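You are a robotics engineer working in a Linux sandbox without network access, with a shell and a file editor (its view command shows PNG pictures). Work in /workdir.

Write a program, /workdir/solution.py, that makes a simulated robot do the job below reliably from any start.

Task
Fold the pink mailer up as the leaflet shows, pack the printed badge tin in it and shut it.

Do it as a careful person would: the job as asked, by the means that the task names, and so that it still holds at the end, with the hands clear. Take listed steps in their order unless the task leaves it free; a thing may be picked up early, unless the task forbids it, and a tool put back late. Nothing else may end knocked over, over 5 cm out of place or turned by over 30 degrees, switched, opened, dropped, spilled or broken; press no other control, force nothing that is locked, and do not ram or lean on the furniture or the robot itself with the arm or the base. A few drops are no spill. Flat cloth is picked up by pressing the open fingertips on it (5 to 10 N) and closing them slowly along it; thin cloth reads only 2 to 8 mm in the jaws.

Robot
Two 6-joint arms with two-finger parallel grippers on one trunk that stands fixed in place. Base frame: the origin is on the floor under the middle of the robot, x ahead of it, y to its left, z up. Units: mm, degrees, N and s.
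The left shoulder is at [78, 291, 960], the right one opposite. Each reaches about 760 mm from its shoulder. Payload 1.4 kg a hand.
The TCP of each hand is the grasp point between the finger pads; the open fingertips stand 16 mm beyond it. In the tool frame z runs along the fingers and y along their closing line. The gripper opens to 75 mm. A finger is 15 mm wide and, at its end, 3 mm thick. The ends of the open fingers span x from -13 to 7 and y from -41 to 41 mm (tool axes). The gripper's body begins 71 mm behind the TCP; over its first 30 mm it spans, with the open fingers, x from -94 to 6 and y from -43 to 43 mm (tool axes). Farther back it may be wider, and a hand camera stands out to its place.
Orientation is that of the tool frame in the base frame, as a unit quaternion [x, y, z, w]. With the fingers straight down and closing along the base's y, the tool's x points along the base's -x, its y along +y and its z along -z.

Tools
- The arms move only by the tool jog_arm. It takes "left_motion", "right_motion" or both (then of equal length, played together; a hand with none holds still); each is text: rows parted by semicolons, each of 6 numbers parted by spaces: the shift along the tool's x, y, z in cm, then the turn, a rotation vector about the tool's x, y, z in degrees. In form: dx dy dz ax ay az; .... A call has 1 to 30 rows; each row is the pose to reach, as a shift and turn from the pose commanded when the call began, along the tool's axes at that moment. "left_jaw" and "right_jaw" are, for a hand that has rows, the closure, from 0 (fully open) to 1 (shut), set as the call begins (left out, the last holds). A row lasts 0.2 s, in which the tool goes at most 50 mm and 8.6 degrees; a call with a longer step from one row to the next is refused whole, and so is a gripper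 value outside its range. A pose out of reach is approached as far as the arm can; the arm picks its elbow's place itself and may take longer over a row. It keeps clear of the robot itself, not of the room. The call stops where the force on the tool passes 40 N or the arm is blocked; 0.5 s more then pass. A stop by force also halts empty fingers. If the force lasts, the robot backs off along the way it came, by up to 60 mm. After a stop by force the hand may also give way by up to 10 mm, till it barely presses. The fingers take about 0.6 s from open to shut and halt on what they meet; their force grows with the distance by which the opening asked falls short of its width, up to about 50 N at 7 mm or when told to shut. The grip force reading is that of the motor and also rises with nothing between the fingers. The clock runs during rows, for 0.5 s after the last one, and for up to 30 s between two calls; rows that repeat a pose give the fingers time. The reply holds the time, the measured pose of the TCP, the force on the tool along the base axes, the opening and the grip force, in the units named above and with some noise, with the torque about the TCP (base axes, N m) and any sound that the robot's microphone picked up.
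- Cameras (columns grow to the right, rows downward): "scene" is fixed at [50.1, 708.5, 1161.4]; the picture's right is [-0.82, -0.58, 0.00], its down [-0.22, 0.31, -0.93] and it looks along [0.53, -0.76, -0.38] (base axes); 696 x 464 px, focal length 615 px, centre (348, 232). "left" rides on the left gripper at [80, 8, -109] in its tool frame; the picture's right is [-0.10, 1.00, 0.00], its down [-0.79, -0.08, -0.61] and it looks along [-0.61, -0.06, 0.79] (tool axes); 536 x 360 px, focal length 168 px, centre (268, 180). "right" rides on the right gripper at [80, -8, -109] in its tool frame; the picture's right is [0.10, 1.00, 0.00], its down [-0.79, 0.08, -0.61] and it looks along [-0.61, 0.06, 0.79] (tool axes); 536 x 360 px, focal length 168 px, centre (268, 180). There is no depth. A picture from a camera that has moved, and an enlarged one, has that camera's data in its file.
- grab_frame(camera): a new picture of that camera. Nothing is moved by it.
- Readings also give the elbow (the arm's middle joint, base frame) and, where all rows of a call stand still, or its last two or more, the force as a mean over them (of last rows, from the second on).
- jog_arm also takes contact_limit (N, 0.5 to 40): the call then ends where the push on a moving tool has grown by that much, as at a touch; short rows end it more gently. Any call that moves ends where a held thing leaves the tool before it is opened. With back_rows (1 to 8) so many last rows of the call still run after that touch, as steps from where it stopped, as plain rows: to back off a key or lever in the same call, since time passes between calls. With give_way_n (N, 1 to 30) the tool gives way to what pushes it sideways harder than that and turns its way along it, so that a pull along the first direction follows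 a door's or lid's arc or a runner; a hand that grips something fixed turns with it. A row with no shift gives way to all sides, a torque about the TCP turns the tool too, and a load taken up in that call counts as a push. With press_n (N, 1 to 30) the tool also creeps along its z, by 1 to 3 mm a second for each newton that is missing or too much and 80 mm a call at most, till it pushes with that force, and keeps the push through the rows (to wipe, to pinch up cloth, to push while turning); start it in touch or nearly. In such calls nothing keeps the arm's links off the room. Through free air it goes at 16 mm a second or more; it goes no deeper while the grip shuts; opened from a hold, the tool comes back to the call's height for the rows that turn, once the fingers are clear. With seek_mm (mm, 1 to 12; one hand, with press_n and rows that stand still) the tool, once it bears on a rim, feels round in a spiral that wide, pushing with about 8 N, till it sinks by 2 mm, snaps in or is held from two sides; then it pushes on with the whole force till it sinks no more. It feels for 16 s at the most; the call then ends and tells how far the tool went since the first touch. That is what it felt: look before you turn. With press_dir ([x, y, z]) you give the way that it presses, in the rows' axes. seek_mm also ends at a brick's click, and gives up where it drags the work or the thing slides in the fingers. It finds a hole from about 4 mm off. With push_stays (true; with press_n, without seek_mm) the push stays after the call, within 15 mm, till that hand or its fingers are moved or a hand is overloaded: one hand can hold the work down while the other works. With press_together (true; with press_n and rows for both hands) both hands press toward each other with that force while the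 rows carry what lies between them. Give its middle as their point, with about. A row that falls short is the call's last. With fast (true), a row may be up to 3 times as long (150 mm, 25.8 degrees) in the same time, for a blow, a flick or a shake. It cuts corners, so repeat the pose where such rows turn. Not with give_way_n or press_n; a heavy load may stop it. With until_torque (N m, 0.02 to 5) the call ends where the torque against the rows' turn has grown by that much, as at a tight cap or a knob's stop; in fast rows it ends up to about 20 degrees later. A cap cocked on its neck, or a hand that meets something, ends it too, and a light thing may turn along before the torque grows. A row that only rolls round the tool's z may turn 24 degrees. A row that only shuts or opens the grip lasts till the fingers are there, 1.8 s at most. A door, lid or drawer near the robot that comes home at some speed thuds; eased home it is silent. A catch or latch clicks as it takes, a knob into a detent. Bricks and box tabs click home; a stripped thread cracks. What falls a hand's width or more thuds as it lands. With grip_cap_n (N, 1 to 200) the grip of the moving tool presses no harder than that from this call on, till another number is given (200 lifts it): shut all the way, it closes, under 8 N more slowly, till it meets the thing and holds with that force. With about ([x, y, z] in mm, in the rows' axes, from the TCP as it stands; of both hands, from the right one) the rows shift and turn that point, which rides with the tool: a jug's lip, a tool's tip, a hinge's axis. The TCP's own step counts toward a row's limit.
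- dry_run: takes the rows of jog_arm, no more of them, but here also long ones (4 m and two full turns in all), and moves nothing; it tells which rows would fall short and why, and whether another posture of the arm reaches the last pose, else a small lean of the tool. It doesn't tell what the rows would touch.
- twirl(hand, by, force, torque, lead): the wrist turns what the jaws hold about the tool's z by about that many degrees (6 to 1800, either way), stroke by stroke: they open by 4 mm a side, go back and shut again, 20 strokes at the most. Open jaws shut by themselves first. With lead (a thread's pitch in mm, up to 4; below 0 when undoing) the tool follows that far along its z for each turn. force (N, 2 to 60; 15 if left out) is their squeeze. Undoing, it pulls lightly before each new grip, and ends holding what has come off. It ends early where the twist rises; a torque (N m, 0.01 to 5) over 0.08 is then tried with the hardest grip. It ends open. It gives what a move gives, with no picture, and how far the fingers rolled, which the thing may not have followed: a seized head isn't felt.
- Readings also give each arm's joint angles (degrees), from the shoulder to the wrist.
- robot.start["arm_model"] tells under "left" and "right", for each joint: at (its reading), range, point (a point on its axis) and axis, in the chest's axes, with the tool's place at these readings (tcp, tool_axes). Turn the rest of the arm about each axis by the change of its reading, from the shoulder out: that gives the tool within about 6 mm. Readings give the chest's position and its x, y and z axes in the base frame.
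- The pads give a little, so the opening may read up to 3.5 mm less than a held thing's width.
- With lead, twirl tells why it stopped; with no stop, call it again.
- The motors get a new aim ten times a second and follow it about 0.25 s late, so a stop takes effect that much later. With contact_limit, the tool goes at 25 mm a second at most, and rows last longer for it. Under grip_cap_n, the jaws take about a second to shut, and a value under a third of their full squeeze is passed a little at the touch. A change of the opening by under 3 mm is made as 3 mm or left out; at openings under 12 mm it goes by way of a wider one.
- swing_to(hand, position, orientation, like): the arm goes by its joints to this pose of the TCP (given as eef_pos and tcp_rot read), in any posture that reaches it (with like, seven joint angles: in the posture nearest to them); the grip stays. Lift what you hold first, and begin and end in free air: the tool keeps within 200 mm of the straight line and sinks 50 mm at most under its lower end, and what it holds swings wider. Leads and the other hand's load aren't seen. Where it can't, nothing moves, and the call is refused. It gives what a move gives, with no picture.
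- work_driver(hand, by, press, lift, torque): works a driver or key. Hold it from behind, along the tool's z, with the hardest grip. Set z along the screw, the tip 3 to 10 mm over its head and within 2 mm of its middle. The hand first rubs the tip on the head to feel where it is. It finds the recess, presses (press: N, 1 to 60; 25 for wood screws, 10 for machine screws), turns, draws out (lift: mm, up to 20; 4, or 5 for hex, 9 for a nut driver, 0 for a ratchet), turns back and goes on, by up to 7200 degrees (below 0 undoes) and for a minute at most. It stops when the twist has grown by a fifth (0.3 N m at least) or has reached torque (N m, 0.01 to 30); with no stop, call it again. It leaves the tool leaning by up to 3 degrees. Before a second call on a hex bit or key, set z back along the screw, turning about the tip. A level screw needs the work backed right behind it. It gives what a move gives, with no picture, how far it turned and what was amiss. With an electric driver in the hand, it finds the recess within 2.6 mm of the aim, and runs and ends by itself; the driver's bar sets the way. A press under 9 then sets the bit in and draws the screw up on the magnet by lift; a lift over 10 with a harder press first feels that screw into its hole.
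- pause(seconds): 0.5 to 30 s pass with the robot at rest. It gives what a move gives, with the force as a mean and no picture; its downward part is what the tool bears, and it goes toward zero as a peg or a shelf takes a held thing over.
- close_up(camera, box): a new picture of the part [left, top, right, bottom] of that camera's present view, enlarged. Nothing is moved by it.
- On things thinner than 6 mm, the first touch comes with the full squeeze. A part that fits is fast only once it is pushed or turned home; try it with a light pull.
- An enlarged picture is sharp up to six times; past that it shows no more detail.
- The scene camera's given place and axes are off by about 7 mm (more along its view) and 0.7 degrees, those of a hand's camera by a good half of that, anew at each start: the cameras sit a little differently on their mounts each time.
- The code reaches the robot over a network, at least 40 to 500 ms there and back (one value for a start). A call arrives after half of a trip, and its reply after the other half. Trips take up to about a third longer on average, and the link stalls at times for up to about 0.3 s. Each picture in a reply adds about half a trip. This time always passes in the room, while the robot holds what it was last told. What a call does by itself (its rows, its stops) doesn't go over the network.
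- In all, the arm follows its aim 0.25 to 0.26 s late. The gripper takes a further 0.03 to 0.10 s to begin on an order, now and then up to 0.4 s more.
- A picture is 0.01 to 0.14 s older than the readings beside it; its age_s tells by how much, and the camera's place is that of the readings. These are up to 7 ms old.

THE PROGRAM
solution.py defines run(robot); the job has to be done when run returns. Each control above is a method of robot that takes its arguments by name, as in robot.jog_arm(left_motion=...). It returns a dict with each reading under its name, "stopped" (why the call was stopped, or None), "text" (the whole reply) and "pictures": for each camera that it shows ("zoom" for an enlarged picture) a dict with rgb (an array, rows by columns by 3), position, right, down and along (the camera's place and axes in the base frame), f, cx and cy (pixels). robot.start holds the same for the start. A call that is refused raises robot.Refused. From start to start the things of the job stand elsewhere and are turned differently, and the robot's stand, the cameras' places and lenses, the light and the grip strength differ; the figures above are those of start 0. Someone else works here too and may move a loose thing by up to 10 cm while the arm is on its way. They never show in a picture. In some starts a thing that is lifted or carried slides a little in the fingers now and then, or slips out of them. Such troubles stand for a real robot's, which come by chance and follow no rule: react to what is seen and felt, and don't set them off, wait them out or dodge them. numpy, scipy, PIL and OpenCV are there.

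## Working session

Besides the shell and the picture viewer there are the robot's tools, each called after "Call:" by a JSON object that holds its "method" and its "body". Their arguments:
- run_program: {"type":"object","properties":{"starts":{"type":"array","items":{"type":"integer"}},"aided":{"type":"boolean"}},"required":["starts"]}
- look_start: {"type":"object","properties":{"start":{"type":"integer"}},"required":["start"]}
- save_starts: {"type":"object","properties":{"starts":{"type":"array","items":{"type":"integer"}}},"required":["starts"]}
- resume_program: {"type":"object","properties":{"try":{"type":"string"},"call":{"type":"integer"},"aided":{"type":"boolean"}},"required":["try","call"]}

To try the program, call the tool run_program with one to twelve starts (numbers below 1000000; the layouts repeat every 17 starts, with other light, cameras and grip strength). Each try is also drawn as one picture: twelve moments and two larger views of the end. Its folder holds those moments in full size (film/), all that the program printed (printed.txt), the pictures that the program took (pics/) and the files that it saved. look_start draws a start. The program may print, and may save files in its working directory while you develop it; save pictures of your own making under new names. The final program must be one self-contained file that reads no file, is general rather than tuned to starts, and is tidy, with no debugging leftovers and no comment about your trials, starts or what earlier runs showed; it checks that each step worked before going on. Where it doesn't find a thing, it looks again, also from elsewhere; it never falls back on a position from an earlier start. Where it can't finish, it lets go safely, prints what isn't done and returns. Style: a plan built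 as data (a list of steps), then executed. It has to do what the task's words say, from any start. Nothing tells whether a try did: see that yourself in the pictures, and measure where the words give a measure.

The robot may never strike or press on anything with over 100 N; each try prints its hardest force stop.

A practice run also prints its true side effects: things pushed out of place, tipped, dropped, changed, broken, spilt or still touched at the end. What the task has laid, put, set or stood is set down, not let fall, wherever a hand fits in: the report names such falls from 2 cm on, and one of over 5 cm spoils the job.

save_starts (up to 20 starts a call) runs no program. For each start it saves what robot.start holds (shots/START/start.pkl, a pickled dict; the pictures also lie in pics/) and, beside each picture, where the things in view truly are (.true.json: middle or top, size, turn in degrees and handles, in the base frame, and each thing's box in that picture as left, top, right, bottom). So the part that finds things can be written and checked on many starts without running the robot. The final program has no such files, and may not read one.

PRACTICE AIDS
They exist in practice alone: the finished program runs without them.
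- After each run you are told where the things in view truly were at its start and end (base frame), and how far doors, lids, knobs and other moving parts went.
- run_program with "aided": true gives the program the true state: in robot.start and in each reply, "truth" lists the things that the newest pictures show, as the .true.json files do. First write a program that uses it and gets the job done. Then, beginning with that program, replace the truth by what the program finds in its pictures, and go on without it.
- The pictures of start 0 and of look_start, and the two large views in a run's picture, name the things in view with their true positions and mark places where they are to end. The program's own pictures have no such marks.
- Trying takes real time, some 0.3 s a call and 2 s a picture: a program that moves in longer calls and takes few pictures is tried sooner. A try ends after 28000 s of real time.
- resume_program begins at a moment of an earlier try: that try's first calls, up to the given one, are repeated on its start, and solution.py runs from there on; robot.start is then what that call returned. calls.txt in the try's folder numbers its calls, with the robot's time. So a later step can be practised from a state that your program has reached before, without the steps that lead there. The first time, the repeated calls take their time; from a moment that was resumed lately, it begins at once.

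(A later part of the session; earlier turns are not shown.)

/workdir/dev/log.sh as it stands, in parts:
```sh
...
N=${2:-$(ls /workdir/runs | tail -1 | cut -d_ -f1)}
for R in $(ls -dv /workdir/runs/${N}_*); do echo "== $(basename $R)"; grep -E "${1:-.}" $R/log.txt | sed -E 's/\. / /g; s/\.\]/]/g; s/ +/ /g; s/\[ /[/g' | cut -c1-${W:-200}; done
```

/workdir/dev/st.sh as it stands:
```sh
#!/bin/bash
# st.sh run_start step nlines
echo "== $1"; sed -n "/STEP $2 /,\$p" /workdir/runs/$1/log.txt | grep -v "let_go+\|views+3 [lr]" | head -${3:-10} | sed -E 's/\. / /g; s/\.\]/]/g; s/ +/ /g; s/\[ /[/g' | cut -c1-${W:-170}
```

```bash
cd /workdir && sed -n '/\[474\]/,/\[490\]/p' runs/057_start5/log.txt | head -8 | cut -c1-150; for s in 0 6 8 9; do grep -h "aim" runs/057_start$s/log.txt | sed -E 's/\. / /g; s/\.\]/]/g; s/ +/ /g; s/\[ /[/g' | awk '{print $2}' | sort | uniq -c | tr -s ' \n' ' '; echo; done; dev/st.sh 057_start6 4 42 | sed -E 's/STEP ([0-9]+).* t=/S\1 t=/; s/look.*err \[[^]]*\]//' | tr '\n' ' '
```

```text
[474] SETBACK crease_wing+18 stopped in row 3 (left hand): the held thing left the tool; the commanded pose is now the measured one
[485]     views+3 l aim [-201.   -6.  140.] err [16. 16. 15.] push [0. 0. 0.] gap 3.6
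[488]     views+3 l aim [-204.   20.  150.] err [14. 29. 17.] push [0. 0. 0.] gap 3.6
[491]     views+3 l aim [-177.   37.  110.] err [-3. 30. 24.] push [0. 0. 0.] gap 3.6
[496] SETBACK views+3 the mailer is not to be seen as expected
[496]   look[(0.09), (0.16), (0.3)] [388.  39. -84.] err [  -9. -173.  -39.] TILT 18 lid=-1(6) lw=92(172)
[496] GAVE UP the mailer is not to be seen as expected
 1 carry_tin+11 1 carry_tin+6 2 crease_wing+14 2 keep_hold+5 2 peel_ear+11 1 push_back_wall+18 2 push_through+7 1 roll_side+32 2 take+3 
 2 crease_wing+14 3 keep_hold+5 2 peel_ear+11 1 push_back_wall+18 1 push_through+7 1 roll_side+32 3 take+3 
 1 crease_tuck+22 2 crease_wing+14 1 drag+10 1 keep_hold+5 1 peel_ear+11 1 push_back_wall+18 1 push_through+7 1 roll_side+32 1 take+3 
 1 crease_tuck+22 2 crease_wing+14 1 keep_hold+5 1 peel_ear+11 1 push_back_wall+18 1 push_through+7 1 roll_side+32 2 take+3 
== 057_start6 [78] S4 t=148 [81] take+3 r aim [65 -20 6] err [7 -6 -8] push [0 0 -24] gap 59.6 [85] peel_ear+11 l aim [-92 79 51] err [-11 0 -13] push [3 -0 -7] gap 40.3 [91]  lbe=18 [103]  back=28 lbe=26 [104] S5 t=215 [105] keep_hold+5 r aim [66 -20 6] err [7 -6 -8] push [0 0 -24] gap 59.6 [115]  back=47 [116] S6 t=255 [120] take+3 r aim [170 0 6] err [6 -7 -7] push [0 0 -28] gap 71.7 [125] push_back_wall+18 l aim [-25 11 17] err [2 6 12] push [-0 -1 -10] gap 0.0 [131]  back=84 lbe=-3 rbe=-12 [132] S7 t=315 [139]   [149]   [150] S8 t=355 [153] take+3 r aim [45 17 6] err [7 -7 -10] push [0 0 -26] gap 12.7 [157] peel_ear+11 l aim [-92 -79 51] err [-9 1 -9] push [3 0 -7] gap 40.3 [163]  lfe=21 [175]  front=20 lfe=31 [176] S9 t=422 [177] keep_hold+5 r aim [46 15 6] err [7 -7 -10] push [0 0 -26] gap 12.7 [185] push_through+7 l aim [-25 -72 42] err [-3 12 4] push [0 5 0] gap 0.0 [191]  front=43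 [192] S10 t=456 [205]  front=50 lfe=4 [206] S11 t=490 [207] keep_hold+5 r aim [47 16 6] err [7 -7 -10] push [0 0 -26] gap 12.7 [229]  front=90 lfe=-27 rfe=-26 [230] S12 t=539 [244]  front=78 lfe=93(96) [245] S13 t=582 [254]  back=68 lbe=87 [255] S14 t=611 [262]   [275]  front=74 rfe=91(96) [276] S15 t=664 [286]  rfe=90(96) rbe=92(95) [287] S16 t=695 [299]  front=91 back=83 rfe=90(96) rw=2 [300] S17 t=730 [307]  rfe=91(96) 
```

```bash
cd /workdir && wc -l fin/*.py && cat fin/c_arm.py fin/g_job.py
```

```text
  164 fin/a_kin.py
  117 fin/b_box.py
  146 fin/c_arm.py
  184 fin/d_see.py
  166 fin/e_find.py
   43 fin/f_touch.py
  104 fin/g_job.py
  216 fin/h_lay.py
  100 fin/i_hold.py
  313 fin/j_walls.py
  171 fin/k_lid.py
   79 fin/z_plan.py
 1803 total
# ---------------------------------------------------------------- moving the arms

STIFFNESS = np.array([80, 80, 80, 10, 10, 10.0])
PLAY, DROP = np.array([0.17, 0, 0, 0, 0.05, 0.04]), np.array([0, 0, 0, 0.11, 0.07, 0])
# An arm's errors: its joints' offsets, their sag under the hand's weight, the shoulder's shift, the camera's mount.
OFFSET, SAG, SHIFT, MOUNT = slice(0, 6), slice(6, 12), slice(12, 15), slice(15, 21)
ERRORS = np.r_[np.zeros(7), 0.11, 0.1, 0.33, 0.29, np.zeros(10)]
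ERRORS_SPREAD = np.array([0.5, 0.7, 0.7, 2, 2, 2, 0.01, 0.05, 0.05, 0.15, 0.15, 0.01, 7, 5, 1.5, 3, 3, 6, 0.4, 0.4, 0.4])
Move = namedtuple("Move", "path gap push", defaults=(None, None, None))
Shot = namedtuple("Shot", "hand q way mount picture")


class Setback(Exception):
    """A step did not go as it should."""


def weight_levers(hand, q):
    return jacobian(hand, q, (-40, 0, -115)) @ -Z / 100


def bend(hand, q, way, errors):
    """By how much the joints truly differ from their readings, having last turned the given ways."""
    levers = weight_levers(hand, q)
    return errors[OFFSET] + errors[SAG] * levers + DROP * np.tanh(30 * levers) - PLAY * way


def true_tool(hand, q, way, errors):
    return shifted(arm_points(hand, q + bend(hand, q, way, errors))[-1], *errors[SHIFT])


def true_camera(shot, errors):
    return true_tool(shot.hand, shot.q, shot.way, errors) @ shot.mount @ from_six(errors[MOUNT])


class Arm:
    """One arm: where it is truly meant to be and how it pushes, and the orders that bring that about."""

    def __init__(self, hand, reply):
        self.hand, self.errors, self.way, self.push = hand, ERRORS, np.zeros(6), np.zeros(3)
        self.take(reply)
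        self.settle()

    def take(self, reply):
        rot = Rotation.from_quat(reply[self.hand + "_tcp_rot"]).as_matrix()
        self.reading = pose(rot, reply[self.hand + "_eef_pos"])
        self.q = joints(self.hand, self.reading)[0]
        self.gap = reply[self.hand + "_finger_gap"]

    def settle(self):
        self.ordered, self.aim, self.push = self.reading, self.tool, np.zeros(3)

    @property
    def tool(self):
        return true_tool(self.hand, self.q, self.way, self.errors)

    def solve(self, tool):
        return joints(self.hand, shifted(tool, *-self.errors[SHIFT]))

    def order(self, tool, push):
        """The pose to ask for so that the soft, rubbing joints bring the tool here and push so hard."""
        q = self.solve(tool)[0]
        self.way = np.clip(self.way + (q - self.solve(self.aim)[0]) / 0.08, -1, 1)
        friction = np.r_[0.26, 0.22 * abs(weight_levers(self.hand, q)[1:3]), 0.45, 0.45, 0.42]
        load = np.degrees(jacobian(self.hand, q) @ push / 1000 / STIFFNESS)
        asked = q - bend(self.hand, q, self.way, self.errors) + friction * self.way + load
        self.ordered, self.aim, self.push = arm_points(self.hand, asked)[-1], tool, push
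        return self.ordered


def camera_of(picture):
    axes = Rotation.from_matrix(np.column_stack([picture[key] for key in ("right", "down", "along")]))
    return pose(axes.as_matrix(), picture["position"])


def padded(items, count):
    return list(items) + [items[-1]] * (count - len(items))


class Rig:
    """The robot, moved by true poses in the base frame."""

    def __init__(self, robot):
        self.robot, self.clicks = robot, 0
        self.arms = {hand: Arm(hand, robot.start) for hand in HANDS}

    def call(self, control, **arguments):
        reply = control(**arguments)
        self.clicks += sum(line.count("click") for line in reply["text"].splitlines() if line.startswith("heard"))
        for arm in self.arms.values():
            arm.take(reply)
        trouble = reply["stopped"] or "".join(line for line in reply["text"].splitlines() if "out of reach" in line)
        if trouble:
            for arm in self.arms.values():
                arm.settle()
            raise Setback(trouble)

    def play(self, moves, mm=20, **options):
        """Takes one hand or both along paths, by at most so many millimetres a row, with a push for each pose."""
        count = max(3 if move.path is None else len(move.path) for move in moves.values())
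        courses = {}
        for hand, (path, _, push) in moves.items():
            arm = self.arms[hand]
            pushes = np.reshape(arm.push if push is None else push, (-1, 3))
            courses[hand] = ([arm.aim] + padded(path or [arm.aim], count), [arm.push] + padded(pushes, count))
        rows = []
        for i in range(count):
            parts = int(max(max(*apart(*path[i:i + 2]) / (mm, 6.5), norm(push[i + 1] - push[i]) / 2.5)
                            for path, push in courses.values())) + 1
            rows += [{hand: (between(*path[i:i + 2], t), push[i] + (push[i + 1] - push[i]) * t)
                      for hand, (path, push) in courses.items()} for t in np.arange(1, parts + 1) / parts]
        orders = [{hand: self.arms[hand].ordered for hand in moves}]
        for row in rows:
            last, order = orders[-1], {hand: self.arms[hand].order(*row[hand]) for hand in moves}
            parts = int(max(max(apart(last[hand], order[hand]) / (48, 8.4)) for hand in moves)) + 1
            orders += [{hand: between(last[hand], order[hand], (k + 1) / parts) for hand in moves} for k in range(parts)]
        options.update({hand + "_jaw": float(1 - move.gap / FULL_GAP)
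                        for hand, move in moves.items() if move.gap is not None})
        for first in range(0, len(orders) - 1, 30):
            for hand in moves:
                sixes = [to_six(inv(orders[first][hand]) @ order[hand]) for order in orders[first + 1:first + 31]]
                options[hand + "_motion"] = ";".join(
                    " ".join(f"{v:.4f}" for v in (*six[:3] / 10, *six[3:])) for six in sixes)
            self.call(self.robot.jog_arm, **options)

    def anchor(self, hand):
        """Orders a free hand to where it is, so that later rows count from a known pose."""
        arm = self.arms[hand]
        arm.settle()
        self.call(self.robot.swing_to, hand=hand, position=arm.ordered[:3, 3].tolist(),
                  orientation=Rotation.from_matrix(arm.ordered[:3, :3]).as_quat().tolist())

    def shoot(self, hand):
        arm, picture = self.arms[hand], self.robot.grab_frame(camera=hand)["pictures"][hand]
        return Shot(hand, arm.q, arm.way, inv(arm.reading) @ camera_of(picture), picture)

    def balls(self):
        return np.vstack([arm_balls(hand, arm.tool, arm.gap) for hand, arm in self.arms.items()])

    def view(self, shot):
        return View(shot.picture, true_camera(shot, self.arms[shot.hand].errors), self.balls())

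    def scene_view(self):
        picture = self.robot.grab_frame(camera="scene")["pictures"]["scene"]
        return View(picture, camera_of(picture), self.balls())


# ---------------------------------------------------------------- the robot at work

NO_PUSH = np.zeros(3)
EARLY, LATE = (0, 0.375), (0.625, 1)
# Stances from which a hand's camera sees the mailer: out to its side, y, z, tilt, lean, spin.
LOOKOUTS = [(200, -25, 140, 10, 30, 20), (205, 0, 150, 16, 5, 85), (180, 20, 110, 25, 12, 45), (220, -10, 190, 0, 22, 55)]


class Job(Rig):
    """The robot with what it knows of the table, the tin and the mailer; it moves in the mailer's frame."""

    def __init__(self, robot):
        super().__init__(robot)
        self.place, self.angles, self.unsure, self.locked = None, dict.fromkeys(CREASES, 0.0), {}, {}
        self.tin = self.stand = self.front_edge = self.right_edge = self.flat_site = self.box_site = None
        self.rounds, self.round_places, self.holds, self.attempt = [], [], {}, 0

    @property
    def frame(self):
        return on_table(self.place)

    @property
    def bench(self):
        """A frame at the mailer that is square to the robot and within reach of both hands."""
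        return on_table((np.clip(self.place[0], 350, 430), np.clip(self.place[1], -280, 280), -90))

    def here(self, hand):
        return inv(self.frame) @ self.arms[hand].aim

    def move(self, hand, *path, gap=None, push=None, mm=20, **options):
        push = None if push is None else np.asarray(push) @ self.frame[:3, :3].T
        self.play({hand: Move([self.frame @ tool for tool in path] or None, gap, push)}, mm, **options)

    def route(self, hand, goal, turning=(0, 1)):
        """A straight way for the fingertips to a pose in the base frame; the hand turns over the given part of it."""
        arm, shares = self.arms[hand], np.arange(1, 8) / 8
        first, last = arm.solve(arm.aim)[0], arm.solve(goal)[0]
        return [at_tip(arm_points(hand, first + (last - first) * ramp(share, turning, (0, 1)))[-1][:3, :3],
                       tip_of(arm.aim) * (1 - share) + tip_of(goal) * share) for share in shares] + [goal, goal]

    def travel(self, hand, tool, gap):
        self.play({hand: Move(self.route(hand, self.frame @ tool, EARLY), gap)}, 40)

    def ease(self, hand, tool):
        """How far a pose in the base frame is from the joints' limits, the robot's trunk and the stand."""
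        hub, camera, heel, tip = points = apply(tool, [WRIST_IN_TOOL, (88, 0, -120), (-85, 0, -80), (0, 0, TIP)])
        trunk = min(hub[0] - ramp(abs(hub[1]), (120, 200), (245, 195)), camera[0] - 180, tip[0] - 190)
        return min(self.arms[hand].solve(tool)[1], trunk / 2, self.stand.clearance(points).min() / 2 - 20)

    def views(self, hands, number):
        """Pictures from the hands' lookouts."""
        goals = {hand: self.bench @ stance(hand, *LOOKOUTS[number]) for hand in hands}
        self.play({hand: Move(self.route(hand, goal, LATE), 0) for hand, goal in goals.items()}, 40)
        return [self.view(self.shoot(hand)) for hand in hands]

    def expect(self, crease, low, likely, high):
        """Notes where a crease may be at the next look."""
        self.expect_one_of((crease,), [likely, *steps(low, high, 2 if crease in ("back", "lid") else 4)])

    def expect_one_of(self, creases, options):
        """Notes the angles that some creases may have together at the next look, the likeliest first."""
        self.unsure[creases] = [dict(zip(creases, np.atleast_1d(option))) for option in options]

    def likely_angles(self):
        return {**self.angles, **{crease: a for options in self.unsure.values() for crease, a in options[0].items()}}

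    def look(self):
        """Finds the mailer's place and creases anew with the free hands; where it isn't seen, from elsewhere too."""
        self.angles, hands = self.likely_angles(), [hand for hand in HANDS if hand not in self.holds]
        views, unsure = self.views(hands, 0), []
        for number, (span, enough) in enumerate(((24, 0.8), (48, 0.76), (120, 0.7))):
            views += self.views(hands, number + 1)
            if self.angles["back"] < 10:
                self.place, span = find_blank(views) if number else self.place, 32
            elif number:
                unsure = [[{crease: a + off} for off in range(-28, 21, 4)]
                          for crease, a in self.angles.items() if crease not in self.locked]
            place, angles, share = fit_mailer(views, self.place, self.angles, [*self.unsure.values(), *unsure], span)
            if share > enough:
                self.place, self.angles, self.unsure = place, {**angles, **self.locked}, {}
                return
        raise Setback("the mailer is not to be seen as expected")

    def sweep(self, hand, tool_at, start, end, push_at=lambda angle: NO_PUSH, step=5, dwell=0):
        """Follows tool poses and pushes that are given for each angle, and stays so many rows at the end."""
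        angles = [*steps(start, end, step)] + [end] * dwell
        self.move(hand, *map(tool_at, angles), push=[*map(push_at, angles)], mm=1.6 * step)

    def lift(self, hand, height, gap=None):
        aim = self.arms[hand].aim
        self.play({hand: Move([aim, shifted(aim, 0, 0, max(0, TABLE + height - tip_of(aim)[2]))], gap, NO_PUSH)}, 12)

    def let_go(self):
        """Frees both hands from whatever they touch."""
        self.holds = {}
        for hand, arm in self.arms.items():
            for act in (lambda: self.play({hand: Move(push=NO_PUSH)}),
                        lambda: self.play({hand: Move(gap=min(arm.gap + 18, FULL_GAP))}, grip_cap_n=200),
                        lambda: self.play({hand: Move([backed(arm.aim, 40 * (tip_of(arm.aim)[2] < TABLE + 135))])}, 12),
                        lambda: self.lift(hand, 80), lambda: self.anchor(hand)):
                with contextlib.suppress(Setback, self.robot.Refused):
                    act()
```

```bash
cd /workdir && cat fin/i_hold.py fin/j_walls.py fin/z_plan.py
```

```text
# ---------------------------------------------------------------- holding the mailer

class Press(namedtuple("Press", "hand out y gap tilt lean force")):
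    """A hold with the fingertips pressed on the card."""

    def tool(self, job):
        return stance(self.hand, self.out, self.y, BOARD, self.tilt, self.lean, 90)

    def take(self, job):
        job.travel(self.hand, shifted(self.tool(job), 0, 0, 80), self.gap)
        job.move(self.hand, shifted(self.tool(job), 0, 0, 3), mm=12)
        job.move(self.hand, push=-self.force * Z)

    def leave(self, job):
        job.lift(self.hand, 90)


class Clamp(namedtuple("Clamp", "hand force")):
    """A hold with the fingers shut on the front wall."""

    def tool(self, job):
        return astride("front", job.angles, (OUT[self.hand] * 40, -89), attitude(self.hand, 44, 0, 90))

    def take(self, job):
        job.travel(self.hand, shifted(self.tool(job), 0, 0, 55), 28)
        pinch(job, self.hand, self.tool(job))
        job.move(self.hand, push=-self.force * Z)

    def leave(self, job):
        job.move(self.hand, push=NO_PUSH)
        job.move(self.hand, gap=28)
        job.lift(self.hand, 90)


def pinch(job, hand, tool):
    """Goes to a pose and shuts the fingers on the card there."""
    job.move(hand, tool, mm=12)
    job.move(hand, gap=0)
    job.move(hand, tool)


def keep_hold(job, hold):
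    """Sees to it that the mailer is held in this way, or not at all."""
    for hand, kept in list(job.holds.items()):
        if hold and kept[:-1] == hold[:-1] and norm((tip_of(job.here(hand)) - tip_of(hold.tool(job)))[:2]) < 9:
            if job.arms[hand].push[2] != -hold.force:
                job.move(hand, push=-hold.force * Z)
            return
        kept.leave(job)
        del job.holds[hand]
        if not hold or hold.hand != hand:
            job.look()
    if hold:
        job.holds[hold.hand] = hold
        hold.take(job)


class Rehearsal(Job):
    """Goes through steps without the robot, and notes the poses in the mailer's frame that they take."""

    def __init__(self, job, plan):
        super().__init__(job.robot)
        self.place, self.poses = np.array([400, 0, -90]), []
        for step in plan:
            keep_hold(self, step.hold)
            step.act(self, *step.arguments)

    def play(self, moves, mm=20, **options):
        for hand, move in moves.items():
            for self.arms[hand].aim in move.path or []:
                self.poses.append((hand, self.here(hand)))

    def travel(self, hand, tool, gap):
        self.move(hand, tool, tool)

    def look(self):
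        self.angles = self.likely_angles()


def slide_box(job):
    drag(job, {hand: OUT[hand] * 132 * X for hand in HANDS}, np.linspace(job.place, job.box_site, 8)[1:])
    job.look()


def at_box_site(job):
    return near(job.place, job.box_site)


def carry_box(job, x, y, yaw):
    """Takes the clamped box to where the other hand reaches its lid best."""
    (hand, hold), = job.holds.items()
    course = np.linspace(job.place, (max(x, job.front_edge + 85), y, yaw), 5)
    path = [inv(job.frame) @ on_table(place) @ job.here(hand) for place in course]
    job.move(hand, push=NO_PUSH)
    job.move(hand, *(shifted(tool, 0, 0, 4) for tool in path), path[-1], mm=15)
    job.place = course[-1]
    job.move(hand, push=-hold.force * Z)
    job.look()


# ---------------------------------------------------------------- the back and front walls and their ears

def sprung(angle):
    """Where a crease comes to rest after it was folded to an angle."""
    return 0.6 * angle - 7


def peel_ear(job, hand, ear, y):
    """Lifts a flat ear off the table by the friction of one finger pad on its edge."""
    s, force = OUT[hand], 8 + job.attempt
    job.expect(ear, 0, 22, 50)

    def pad(out, z):
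        return at_tip(attitude(hand, 10), (s * out, y, z), 40, s * X)

    job.travel(hand, pad(150, 40), 40)
    job.move(hand, pad(150, 6), mm=12)
    job.move(hand, pad(150, 0.8), pad(143, 0.5), pad(142, 0), push=[NO_PUSH, NO_PUSH, (-s * force, 0, -2)], mm=2)
    job.sweep(hand, lambda a: pad(90 + 52 * cos(a), 0.8 + 52 * sin(a)), 0, 65,
              lambda a: (-s * force * cos(a), 0, -force * sin(a)))
    job.move(hand, push=NO_PUSH)
    job.move(hand, pad(158, 57), mm=8)
    job.look()


def lever_wall(job, hand, wall, top, lean, bent):
    """Raises a flat wall a little, by pinching one of its ears and using that as a crank."""
    s, ear, y = OUT[hand], f"{hand} {wall} ear", math.copysign(79, PANELS[wall].crease[1])
    if job.angles[ear] < 12:
        peel_ear(job, hand, ear, y)
    if job.angles[ear] < 12:
        return
    grip = riding(wall, {}, astride(ear, {ear: bent}, (s * 120, y), turn(Y, s * (90 - bent)) @ attitude(hand, 0, lean)))
    job.expect(wall, 0, sprung(top), top)
    job.expect(ear, 10, bent / 2 + 3, 50)
    job.travel(hand, shifted(backed(grip({}), 45), s * 8, 0, 0), FULL_GAP)
    job.move(hand, shifted(grip({}), s * 8, 0, 2), mm=12)
    job.move(hand, shifted(grip({}), s * 4, 0, 1), grip({}), gap=30)
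    job.move(hand, gap=0)
    job.sweep(hand, lambda a: grip({wall: a}), 0, top, step=4, dwell=2)
    job.sweep(hand, lambda a: grip({wall: a}), top, top / 2, step=6)
    job.move(hand, gap=60)
    job.move(hand, shifted(backed(job.here(hand), 50), s * 10, 0, 0), mm=12)
    job.look()


def push_back_wall(job, hand, top, spot_at, tilt_at):
    """Folds the back wall over with the flank of the shut fingers, which come in from the side under the lid."""
    s, rest = OUT[hand], job.angles["back"]

    def tool_at(angle):
        rot = turn(Z, -s * ramp(angle, (35, 75), (10, 0))) @ attitude(hand, tilt_at(angle))
        return touch(["lid", hand + " wing", "back", "tuck"], {"back": angle}, spot_at(angle) * (s, 1), rot, 110)

    def push_at(angle):
        crease = 3.6 * min(max(angle - rest + 20, 0) * np.clip((angle - rest + 2) / 6, 0, 1), 25 + 0.42 * angle)
        way = turn(X, angle) @ (Z - ramp(angle, (92, 102, 140, 160), (0, 0.75, 0.6, 0.1)) * Y)
        return way * (crease + ramp(angle, (130, 140), (0, 150))) / (spot_at(angle)[1] - 56)

    after = min(sprung(top), 86)
    job.expect("back", rest - 10, after, after + 14)
    first, out = tool_at(rest - 3), 140 - spot_at(rest - 3)[0]
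    job.travel(hand, shifted(first, s * (out + 25), 0, 40), 0)
    job.move(hand, shifted(first, s * out, 0, 10), first, mm=12)
    job.sweep(hand, tool_at, rest - 3, top, push_at, step=3, dwell=6)
    job.sweep(hand, tool_at, top, after - 6, step=8)
    job.move(hand, shifted(job.here(hand), s * (155 - spot_at(after - 6)[0]), 0, 10), mm=19)
    job.look()


def raise_back_wall(job, hand):
    push_back_wall(job, hand, 100, lambda a: np.array([ramp(a, (30, 80), (80, 50)), ramp(a, (30, 80), (163, 170))]),
                   lambda a: 66)


def crease_back_wall(job, hand):
    job.expect(hand + " back ear", -24, -4, 36)
    job.expect(OTHER[hand] + " back ear", -28, -12, 8)
    push_back_wall(job, hand, 166, lambda a: np.array([ramp(a, (55, 100), (55, 25)),
                                                       ramp(a, (50, 85, 98, 130, 150), (180, 168, 162, 113, 104))]),
                   lambda a: ramp(a, (100, 140), (70, 30)))


def push_through(job, hand, tool_at, way_at, start, end):
    """Follows an arc in stages, pushing the harder the more the hand lags; gives the angle that it reached."""
    arm, reached_angle, force = job.arms[hand], start, 2
    angles = steps(start - 10, end + 15, 1)
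    tips = np.array([tip_of(job.frame @ tool_at(angle)) for angle in angles])
    for _ in range(int((end - start) / 9.4) + 3):
        goal = min(reached_angle + 15, end)
        job.sweep(hand, tool_at, min(reached_angle + 3, goal), goal, lambda a: force * way_at(a), step=3.5)
        reached_angle, k = angles[norm(tips - tip_of(arm.tool), axis=1).argmin()], abs(angles - goal).argmin()
        onward = unit(tips[k + 1] - tips[k - 1])
        stiffness = 1000 / ((jacobian(hand, arm.q) @ onward) ** 2 / STIFFNESS).sum()
        force = np.clip(force + stiffness * (tips[k] - tip_of(arm.tool)) @ onward, 0, 15)
        if reached_angle >= end - 2:
            break
    return reached_angle


def push_front_wall(job, hand, top):
    """Folds the front wall over with the flank of the shut fingers, which take it at its raised edge."""
    s, rest = OUT[hand], job.angles["front"]

    def tool_at(angle):
        edge, face = apply(panel_frames({"front": angle})["front"], [(s * 25, -109.3, 0), (s * 25, -99.5, 0)])
        edge, face = edge - (0, 2.5, ramp(edge[2], (8, 25), (4, 11))), face + (0, -2, 3.5)
        return at_tip(attitude(hand, 38, ramp(angle, (30, 90), (10, 0)), 90),
                      edge + (face - edge) * ramp(angle, (85, 105), (0, 1)))

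    def way_at(angle):
        return turn(X, -angle) @ (Z + ramp(angle, (20, 70, 130, 160), (1, 0.15, 0.15, 0)) * Y)

    job.expect("front", 0, min(sprung(top), 87), sprung(top) + 14)
    job.travel(hand, shifted(tool_at(rest), 0, -8, 50), 0)
    job.move(hand, shifted(tool_at(rest), 0, -8, 0), tool_at(rest), mm=8)
    top = push_through(job, hand, tool_at, way_at, rest, top)
    job.sweep(hand, tool_at, top, sprung(top) - 5, step=8)
    job.move(hand, shifted(job.here(hand), 0, -5, 45), mm=19)
    job.look()


def crease_front_wall(job, hand):
    job.expect(hand + " front ear", -28, -8, 12)
    job.expect(OTHER[hand] + " front ear", -28, -14, 8)
    push_front_wall(job, hand, 156)


def flatten_ear(job, hand):
    """Bends a front ear back into line with its wall, which it would else keep from folding over."""
    ear, wall = hand + " front ear", max(job.angles["front"], 62)
    bent, upright = job.angles[ear], {"front": 90}
    grip = riding(ear, upright, astride(ear, upright, (OUT[hand] * 118, -86), attitude(hand, 10, 0, 90)))

    def tool_at(stage):
        return grip({"front": ramp(stage, (0, 6, 12, 20), (wall, 90, 90, 65)),
                     ear: ramp(stage, (0, 12, 16), (bent, -28, 0))})

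    job.expect(ear, -15, 0, bent + 10)
    job.expect("front", 30, job.angles["front"], wall + 10)
    first = at_tip(tool_at(0)[:3, :3], tip_of(grip(job.angles)))
    job.travel(hand, backed(first, 40), 45)
    job.move(hand, first, mm=12)
    job.move(hand, tool_at(0), gap=12, mm=3)
    job.move(hand, gap=0)
    job.move(hand, *map(tool_at, range(13)), mm=19)
    job.move(hand, *map(tool_at, range(12, 21)), mm=19)
    job.move(hand, gap=45)
    job.move(hand, backed(job.here(hand), 50), mm=12)
    job.look()


def fold_ear(job, hand, wall):
    """Pushes an ear right round, so that it springs back to stand square to its wall."""
    s, ear, before, behind = OUT[hand], f"{hand} {wall} ear", job.angles, np.sign(PANELS[wall].crease[1])
    leaning = min(before[wall] - 3, 71)

    def angles_at(angle):
        return {**before, ear: angle, wall: ramp(angle, (90, 168), (before[wall], leaning - 2))}

    def tool_at(angle):
        lean = ramp(angle, (-10, 40), (32, 20)) if wall == "back" else 0
        tool = touch([ear], angles_at(angle), (s * 128, behind * 79),
                     attitude(hand, ramp(angle, (0, 60), (42, 35)), lean, 90), 40)
        return shifted(tool, 0, 0, max(0, 8 - tip_of(tool)[2]))

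    job.expect(ear, before[ear] - 10, 91, 104)
    job.expect(wall, 36, leaning, 92)
    first = shifted(tool_at(before[ear]), 0, behind * 12, 0)
    job.travel(hand, shifted(backed(first, 55), s * 20, 0, 0), 0)
    job.move(hand, first, mm=12)
    job.sweep(hand, tool_at, before[ear], 168, lambda a: panel_frames(angles_at(a))[ear][:3, 2] * (0.5 + a / 168), 7, 3)
    job.sweep(hand, tool_at, 168, 80, step=10)
    job.move(hand, shifted(backed(job.here(hand), 50), s * 20, 0, 0), mm=12)
    job.look()


def square_walls(job, hand):
    """Pushes the front and back walls upright again."""
    s, front, back = OUT[hand], job.angles["front"], job.angles["back"]

    def on_front(angle):
        return touch(["front"], {"front": angle}, (s * 55, -98), attitude(hand, 35, 0, 90), 30)

    def on_back(angle):
        return touch(["lid", hand + " wing"], {"back": angle}, (s * 75, 160), attitude(hand, 66), 70)

    if front < 85:
        job.expect("front", front - 6, 87, 96)
        job.travel(hand, shifted(on_front(front - 12), 0, 0, 50), 0)
        job.move(hand, on_front(front - 12), mm=12)
        job.sweep(hand, on_front, front - 12, 91, lambda a: 1.5 * Y, step=4)
        job.move(hand, on_front(75), shifted(on_front(75), s * 30, 0, 50), push=NO_PUSH, mm=19)
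    if back < 85:
        job.expect("back", back - 6, 86, 96)
        job.travel(hand, stance(hand, 170, 0, 110, 45, 0, 45), 0)
        job.move(hand, shifted(on_back(back - 8), s * 80, 0, 10), on_back(back - 8), mm=19)
        job.sweep(hand, on_back, back - 8, 90, lambda a: -0.7 * Y, step=4)
        job.move(hand, on_back(78), shifted(on_back(78), s * 90, 0, 10), push=NO_PUSH, mm=19)
    job.look()


# ---------------------------------------------------------------- the side walls

SPRUNG_OPEN = [(a, 0, 0) for a in range(0, 36, 5)] + [(a, c, c) for a in (40, 47, 54) for c in range(0, 65, 8)]


def side_creases(hand):
    return tuple(f"{hand} {part}" for part in ("outer", "top", "inner"))


def rock(job, hand):
    """Tips the box over a flat side flap by its front wall, so that the flap stays a little raised."""
    s = OUT[hand]
    grip, crease = astride("front", job.angles, (s * 35, -84), attitude(hand, -5, 0, 90)), s * 93.2 * X

    def tool_at(angle):
        return pose(turn(Y, s * angle), crease) @ shifted(grip, *-crease)

    job.expect(hand + " outer", 0, 27, 45)
    job.travel(hand, backed(grip, 60), 40)
    pinch(job, hand, grip)
    job.sweep(hand, tool_at, 0, 55, lambda a: -2 * Z, dwell=2)
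    job.sweep(hand, tool_at, 55, 0, step=6)
    job.move(hand, gap=40)
    job.lift(hand, 90)
    job.look()


def roll_side(job, hand):
    """Rolls a side flap up and over the ears, pinches it flat and rubs its tabs down into the floor's slots."""
    s, before = OUT[hand], job.angles
    outer, top, inner = side_creases(hand)
    curled = before[top] + before[inner]

    def flap(roll):
        curl = max(curled, roll - 90)
        return panel_frames({outer: roll - curl, top: min(curl, 90), inner: max(curl - 90, 0)})[inner]

    def tool_at(roll):
        edge, face = apply(flap(roll), [(s * 204.8, 0, 0), (s * 193, 0, 0)])
        edge, face = edge + (s * 3, 0, -16), face + (s * ramp(roll, (150, 200), (2, 0)), 0, 3)
        return at_tip(attitude(hand, ramp(roll, (40, 110), (20, 0)), ramp(roll, (30, 70), (15, 28))),
                      edge + (face - edge) * ramp(roll, (70, 95), (0, 1)), 62, -s * X)

    def push_at(roll):
        way = flap(roll)[:3, :3] @ (Z - s * X * ramp(roll, (20, 70), (0.8, 0.1)))
        return way * ramp(roll, (25, 88, 100), (1, 1.5, 3))

    job.expect_one_of((outer, top, inner), [(90, 80, 99), *SPRUNG_OPEN])
    start, job.clicks = before[outer] + curled, 0
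    job.travel(hand, shifted(tool_at(start), s * 12, 0, 50), 62)
    job.move(hand, shifted(tool_at(start), s * 12, 0, 5 * (start > 120)), tool_at(start), mm=10)
    job.sweep(hand, tool_at, start, 245, push_at, step=4.5)
    straddling = stance(hand, 90, 0, 18, 0, 28, 0)
    job.move(hand, *(shifted(straddling, s * out, 0, 0) for out in (8, 5, 2, 0)), gap=30, push=NO_PUSH, mm=19)
    job.lift(job.holds.pop(OTHER[hand]).hand, 12)
    with contextlib.suppress(Setback):
        job.move(hand, gap=0)
    job.move(hand, straddling, gap=0, mm=19)
    job.move(hand, gap=0, grip_cap_n=6 + 2 * job.attempt)
    job.move(hand, shifted(straddling, 0, 0, -4), push=-(14 + 4 * job.attempt) * Z, mm=19)
    job.move(hand, push=NO_PUSH)
    job.move(hand, gap=45, grip_cap_n=200)
    job.move(hand, backed(job.here(hand), 75), mm=19)
    job.lift(OTHER[hand], 90)
    job.look()


def close_side(job, hand):
    """Rolls a side wall, and presses on it above both its tabs so that they click home."""
    creases, on_top = side_creases(hand), stance(hand, 88, 0, 57, -2, 5, 90)
    if job.angles[creases[0]] < 76:
        roll_side(job, hand)
    if job.angles[creases[0]] < 76:
        return
    keep_hold(job, None)
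    job.travel(hand, shifted(on_top, 0, 0, 35), 50)
    job.move(hand, on_top, mm=8)
    job.move(hand, on_top, on_top, on_top, push=-(15 + 3 * job.attempt) * Z, mm=19)
    job.lift(hand, 95)
    if job.clicks:
        job.locked.update(dict.fromkeys((*creases, hand + " front ear", hand + " back ear"), 90))
        job.angles.update(job.locked)
    else:
        job.expect_one_of(creases, SPRUNG_OPEN[::-1])
    job.look()


def side_locked(hand):
    return lambda job: hand + " inner" in job.locked


def tin_in_box(job):
    """Looks whether the tin lies in the box, clear of where the lid's flaps will come down."""
    job.travel("right", stance("right", 40, -15, 130, 5, 5, 90), FULL_GAP)
    seen = find_tin([job.view(job.shoot("right"))], job.place[:2], 50, BOARD)
    if seen is None:
        return False
    job.tin = seen
    return (abs(apply(inv(job.frame) @ on_table(seen), TIN_RIM[:, :3]) - 6 * Y)[:, :2] < (79, 56)).all()


def pack_tin(job):
    if not (job.attempt and tin_in_box(job)):
        goal = shifted(take_tin(job, job.place, (6,)), 0, 2, BOARD)
        way = ((175, 0, 12), (175, 0, 66), (0, 0, 66), (0, 0, 0))
        carry_tin(job, shifted(job.here("right"), 0, 0, 14), *(shifted(goal, *by) for by in way))
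        if not tin_in_box(job):
            raise Setback("the tin is not seen to lie in the box")
    job.look()


# ---------------------------------------------------------------- the plan

# A step's goal is a test, or the ranges in which creases have to rest; a step without one checks itself.
Step = namedtuple("Step", "name hold act arguments goal tries", defaults=((), None, 3))
ON_FLOOR, ON_FLAP = Press("right", 65, -20, 60, 42, 0, 24), Press("right", 170, 0, 72, 35, 0, 28)
BY_BACK_WALL = Press("right", 45, 17, 13, 38, 7, 26)
INSIDE = {hand: Press(hand, 42, -8, 30, 30, 7, 16) for hand in HANDS}
CLAMP = {hand: Clamp(hand, 12) for hand in HANDS}
BACK_WALL_STEPS = [
    Step("lift the back wall", ON_FLOOR, lever_wall, ("left", "back", 64, -14, 48), {"back": (20, 100)}, 5),
    Step("raise the back wall", ON_FLOOR, raise_back_wall, ("left",), {"back": (42, 100)}),
    Step("crease the back wall", ON_FLAP, crease_back_wall, ("left",), {"back": (80, 100)}),
]
PLAN = [
    Step("find the mailer, the tin and the leaflet", None, survey, tries=4),
    Step("set the tin aside", None, park_tin, tries=5),
    Step("lay the blank square before the robot", None, lay_out, (), laid_out, 9),
    Step("sight the blank where it lies now", None, recalibrate),
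    *BACK_WALL_STEPS,
    Step("slide the blank forward", None, slide_box, (), at_box_site),
    Step("lift the front wall", BY_BACK_WALL, lever_wall, ("left", "front", 44, 12, 57), {"front": (13, 100)}, 5),
    Step("raise the front wall", BY_BACK_WALL, push_front_wall, ("left", 92), {"front": (38, 100)}),
    Step("straighten the left front ear", BY_BACK_WALL._replace(force=14), flatten_ear, ("left",), {"left front ear": (-20, 10)}),
    Step("crease the front wall", BY_BACK_WALL, crease_front_wall, ("left",), {"front": (80, 100)}),
    *(Step(f"fold the {hand} {wall} ear in", INSIDE[OTHER[hand]], fold_ear, (hand, wall), {f"{hand} {wall} ear": (83, 110)})
      for hand in HANDS for wall in ("front", "back")),
    Step("square the walls", INSIDE["left"], square_walls, ("right",), {"front": (81, 95), "back": (81, 95)}),
    *(Step(f"lift the {hand} side flap", None, rock, (hand,), {hand + " outer": (15, 100)}) for hand in HANDS),
    *(Step(f"roll the {hand} side over the ears and lock it", INSIDE[OTHER[hand]], close_side, (hand,), side_locked(hand), 4)
      for hand in ("right", "left")),
    Step("pack the tin", None, pack_tin, tries=4),
    *(step for hand, site in (("left", (388, 41, -84)), ("right", (380, -40, -96))) for step in (
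        Step(f"bring the {hand} wing within reach", CLAMP[OTHER[hand]], carry_box, site),
        Step(f"bend the {hand} wing", CLAMP[OTHER[hand]], bend_wing, (hand,), {hand + " wing": (48, 100)}),
        Step(f"crease the {hand} wing", CLAMP[OTHER[hand]], crease_wing, (hand,), {hand + " wing": (84, 105)}))),
    Step("bend the tuck flap", CLAMP["left"], bend_tuck, ("right",), {"tuck": (14, 100)}),
    Step("crease the tuck flap", CLAMP["left"], crease_tuck, ("right",), {"tuck": (72, 100)}),
    Step("bring the box between the hands", CLAMP["left"], carry_box, (390, 0, -94)),
    Step("crease the lid", None, crease_lid, ("right",), {"lid": (28, 100)}),
    Step("tuck the flap in", None, shut_lid, ("right",), {"lid": (70, 100)}),
    Step("press the lid home", None, press_lid_home, ("left",), {"lid": (88, 100)}),
]


def reached(job, goal):
    if callable(goal):
        return goal(job)
    return all(low <= job.angles[crease] <= high for crease, (low, high) in goal.items())


def carry_out(job, step):
    """Works at a step until its goal is seen to be reached."""
    trouble = "it doesn't stay as it should"
    for job.attempt in range(step.tries):
        if step.goal and reached(job, step.goal):
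            return
        try:
            keep_hold(job, step.hold)
            step.act(job, *step.arguments)
            if not step.goal or reached(job, step.goal):
                return
        except (Setback, job.robot.Refused) as setback:
            trouble = setback
            job.let_go()
            if job.front_edge is not None:
                job.look()
    raise Setback(trouble)


def run(robot):
    job = Job(robot)
    for number, step in enumerate(PLAN):
        try:
            carry_out(job, step)
        except (Setback, robot.Refused) as setback:
            job.let_go()
            print(f"Stopped: {setback}. Not done: " + "; ".join(left.name for left in PLAN[number:]) + ".")
            return
    print("The mailer is folded, packed and shut.")
```

```bash
cd /workdir && cat fin/k_lid.py fin/f_touch.py
```

```text
# ---------------------------------------------------------------- the lid

def bend_wing(job, hand):
    """Pinches a wing of the lid and turns it forward."""
    wing, before = hand + " wing", job.angles
    flat = {**before, wing: 0}
    grip = riding(wing, flat, astride(wing, flat, (OUT[hand] * 111, 183), attitude(hand, 27, 0, 90)))
    job.expect(wing, 0, 65, 85)
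    job.expect("tuck", -25, before["tuck"] - 5, 10)
    job.travel(hand, backed(grip(before), 60), 40)
    pinch(job, hand, grip(before))
    job.sweep(hand, lambda a: grip({**before, wing: a}), before[wing], 122, step=6, dwell=2)
    job.sweep(hand, lambda a: grip({**before, wing: a}), 122, 64, step=7)
    job.move(hand, gap=30)
    job.move(hand, backed(job.here(hand), 60), mm=12)
    job.look()


def crease_wing(job, hand):
    """Sweeps a bent wing on to the lid with one finger and squeezes both between the fingers."""
    s, wing, before, rot = OUT[hand], hand + " wing", job.angles, attitude(hand, 55, 0, 90)
    rest, squeeze = before[wing], 14

    def frame_at(angle):
        return panel_frames({**before, wing: angle})[wing]

    def tool_at(angle):
        return at_tip(rot, apply(frame_at(angle), (s * ramp(angle, (90, 145), (113, 116)), 175, 0)), 50, -Y, -6)

    job.expect(wing, rest - 10, 92, 108)
    job.travel(hand, shifted(tool_at(rest - 10), s * 45, 0, 30), 50)
    job.move(hand, tool_at(rest - 10), mm=12)
    job.sweep(hand, tool_at, rest - 10, 140,
              lambda a: frame_at(a)[:3, 2] * ramp(a, (rest - 5, rest + 5, 120, 150), (0, 1.5, 4.3, 4.8)))
    both = at_tip(rot, apply(panel_frames(before)["lid"], (s * 32, 170, squeeze / 2)))
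    job.move(hand, *(shifted(both, s * out, -3, 0) for out in (14, 7, 0)), gap=26, push=-2 * s * X, mm=19)
    job.move(hand, both, both, both, gap=squeeze, push=NO_PUSH, mm=19)
    job.move(hand, shifted(both, s * 10, -12, 0), shifted(both, s * 20, -24, 0), gap=FULL_GAP, mm=19)
    job.move(hand, shifted(job.here(hand), s * 70, 0, 30), mm=12)
    job.look()


def bend_tuck(job, hand):
    """Pinches the tuck flap from above and leans it forward."""
    before = job.angles
    grip = riding("tuck", before, astride("tuck", before, (OUT[hand] * 10, 243), attitude(hand, 35, 0, 90)))

    def tool_at(angle):
        return grip({**before, "tuck": angle, "lid": before["lid"] - angle / 6})

    job.expect("tuck", -10, 22, 40)
    job.travel(hand, stance(hand, 140, 50, 225, 35, 0, 90), 50)
    job.move(hand, backed(tool_at(0), 50))
    pinch(job, hand, tool_at(0))
    job.sweep(hand, tool_at, 0, 56, lambda a: 2.5 * Y, dwell=3)
    job.sweep(hand, tool_at, 56, 25, step=8)
    job.move(hand, gap=50)
    job.move(hand, backed(job.here(hand), 50), stance(hand, 140, 20, 225, 35, 10, 90), mm=19)
    job.look()


def crease_tuck(job, hand):
    """Curls the leaning tuck flap down, with its edge riding on the fingers' sloping back."""
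    s, before = OUT[hand], job.angles
    rest = before["tuck"]

    def edge(angle, y=266.8):
        return apply(panel_frames({**before, "tuck": angle})["tuck"], (s * 25, y, 0))

    def tool_at(angle):
        rot = attitude(hand, ramp(angle, (70, 140), (50, 30)), ramp(angle, (90, 150), (0, 22)))
        return pose(rot, edge(angle) - rot @ (-24, 0, TIP - 20))

    def push_at(angle):
        way = unit((s * 25, 57, 54) - edge(angle))
        lever = abs(np.cross(edge(0, 219.1) - edge(angle), way)[0])
        return way * min(10, 3.1 * min(angle - rest + 20, 25 + 0.42 * angle) / lever)

    job.expect("tuck", rest - 10, 82, 100)
    job.expect("lid", -16, before["lid"], 24)
    job.travel(hand, shifted(tool_at(rest), s * 120, 0, 35), 0)
    job.move(hand, shifted(tool_at(rest), 0, 0, 35))
    job.move(hand, tool_at(rest), mm=8)
    job.sweep(hand, tool_at, rest, 145, push_at, step=4, dwell=3)
    job.sweep(hand, tool_at, 145, 70, step=8)
    job.move(hand, shifted(job.here(hand), s * 40, 0, 25), shifted(job.here(hand), s * 120, 0, 25), mm=19)
    job.look()


def crease_lid(job, hand):
    """Folds the lid forward by pressing down on its ridge."""
    s, before = OUT[hand], job.angles

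    def tool_at(angle):
        ridge = apply(panel_frames({**before, "lid": angle})["lid"], PANELS["tuck"].crease)
        return at_tip(attitude(hand, 35, ramp(angle, (0, 70), (-10, 8))), ridge + (0, -1.5, 3))

    def push_at(angle):
        return -Z * 1.2 / max(sin(angle), 0.24) - Y * ramp(angle, (0, 14), (1, 0))

    first = tool_at(before["lid"])
    job.expect("lid", -10, 38, 56)
    job.travel(hand, shifted(first, s * 130, 0, 25), 0)
    job.move(hand, shifted(first, 0, 0, 22))
    job.move(hand, first, mm=6)
    job.move(hand, push=push_at(before["lid"]))
    job.sweep(hand, tool_at, before["lid"], 72, push_at, step=3, dwell=3)
    job.sweep(hand, tool_at, 72, 35, step=6)
    job.move(hand, shifted(job.here(hand), 0, 0, 25), shifted(job.here(hand), s * 120, 0, 25), mm=19)
    job.look()


def shut_lid(job, hand):
    """One hand spans lid and tuck flap and steers the flap in behind the front wall; the other presses the lid home."""
    s, other, before = OUT[hand], OTHER[hand], job.angles
    rest = before["lid"]

    def lid(angle):
        return panel_frames({**before, "lid": angle})["lid"]

    span = (apply(panel_frames({**before, "lid": 58, "tuck": 114})["tuck"], (0, 243, 0)) - apply(lid(58), (0, 165.4, 0)))
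    slope = math.degrees(math.atan2(span[2], -span[1]))

    def spanning(angle, gap):
        return at_tip(attitude(hand, 33, slope + angle - 58, 90), apply(lid(angle), (s * 32, 165.4, 0)), gap, Y, 5)

    def push_at(angle):
        return lid(angle)[:3, 2] * (angle - rest + 20) / 28

    job.expect("lid", 20, 90, 96)
    job.expect("tuck", 60, 90, 130)
    first = spanning(rest, FULL_GAP)
    job.travel(hand, shifted(first, s * 110, 0, 75), FULL_GAP)
    job.move(hand, shifted(first, 0, 0, 75))
    job.move(hand, first, mm=10)
    job.sweep(hand, lambda a: spanning(a, FULL_GAP), rest, 58, push_at, step=3)
    for gap in (66, 57, norm(span)):
        job.move(hand, spanning(58, gap), gap=gap, mm=19)
    job.sweep(hand, lambda a: spanning(a, norm(span)), 58, 73, push_at, step=3)
    reach_lid(job, other, 78)
    way_out = ((0, -3, 3), (0, -8, 10), (0, -8, 45), (s * 110, -8, 60))
    job.move(hand, *(shifted(job.here(hand), *by) for by in way_out), gap=70, push=NO_PUSH, mm=12)
    press_lid(job, other, 78)


def on_lid(job, hand, angle):
    lid = panel_frames({**job.angles, "lid": angle})["lid"]
    return at_tip(attitude(hand, 40, 0, 90), apply(lid, (OUT[hand] * 44, 197, 0)), corner=5)


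def reach_lid(job, hand, angle):
    tool = on_lid(job, hand, angle)
    job.travel(hand, shifted(tool, OUT[hand] * 110, 0, 57), 0)
    job.move(hand, shifted(tool, 0, 2, 37), mm=19)
    job.move(hand, tool, push=-1.5 * Z, mm=6)


def press_lid(job, hand, start):
    job.expect("lid", 20, 90, 96)
    job.sweep(hand, lambda a: on_lid(job, hand, a), start, 91, lambda a: -3 * Z, step=3)
    job.move(hand, push=-(6 + 2 * job.attempt) * Z)
    job.move(hand, push=NO_PUSH)
    job.lift(hand, 130)
    job.look()


def press_lid_home(job, hand):
    reach_lid(job, hand, job.angles["lid"])
    press_lid(job, hand, job.angles["lid"])


# ---------------------------------------------------------------- tool poses in the mailer's frame

UPRIGHT = np.array([[0.0, -1, 0], [-1, 0, 0], [0, 0, -1]])


def attitude(hand, tilt=0.0, lean=0.0, spin=0.0):
    """Tool axes: the wrist tilted to the hand's side and leant to the front, the camera spun from the front outward."""
    return turn(X, lean) @ turn(Y, OUT[hand] * tilt) @ turn(Z, OUT[hand] * spin) @ UPRIGHT


def at_tip(rot, point, gap=0.0, toward=None, corner=0.0):
    """The tool pose that puts the middle of the fingertips, or the tip on the given side, at a point."""
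    aside = 0.0 if toward is None else np.sign(rot[:, 1] @ toward) * gap / 2
    return pose(rot, np.asarray(point, float) - rot @ (corner, aside, TIP))


def stance(hand, out, y, z, tilt, lean, spin):
    return at_tip(attitude(hand, tilt, lean, spin), (OUT[hand] * out, y, z))


def touch(panels, angles, spot, rot, length):
    """The tool pose at which the shut fingers' last part just touches the outside of panels that lie in one plane."""
    frame = panel_frames(angles)[panels[0]]
    tool, finger = at_tip(rot, apply(frame, (*spot, 0))), finger_points(length)
    points = apply(inv(frame) @ tool, np.vstack([finger, finger * (1, -1, 1)]))
    over = np.any([inside(PANELS[name].outline, points) for name in panels], 0)
    return shifted(tool, *-points[over, 2].max(initial=0.0) * frame[:3, 2])


def astride(panel, angles, spot, rot):
    """The tool pose, as near to an attitude as can be, with the fingertips on either side of a spot of a panel."""
    frame = panel_frames(angles)[panel]
    across = frame[:3, 2] * np.sign(frame[:3, 2] @ rot[:, 1])
    along = unit(rot[:, 2] - across * (across @ rot[:, 2]))
    return at_tip(np.column_stack([np.cross(across, along), across, along]), apply(frame, (*spot, BOARD / 2)))


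def riding(panel, angles, tool):
    """Gives, for any crease angles, the pose of a tool that is fixed to a panel as it is at these."""
    grip = inv(panel_frames(angles)[panel]) @ tool
    return lambda later: panel_frames(later)[panel] @ grip
```

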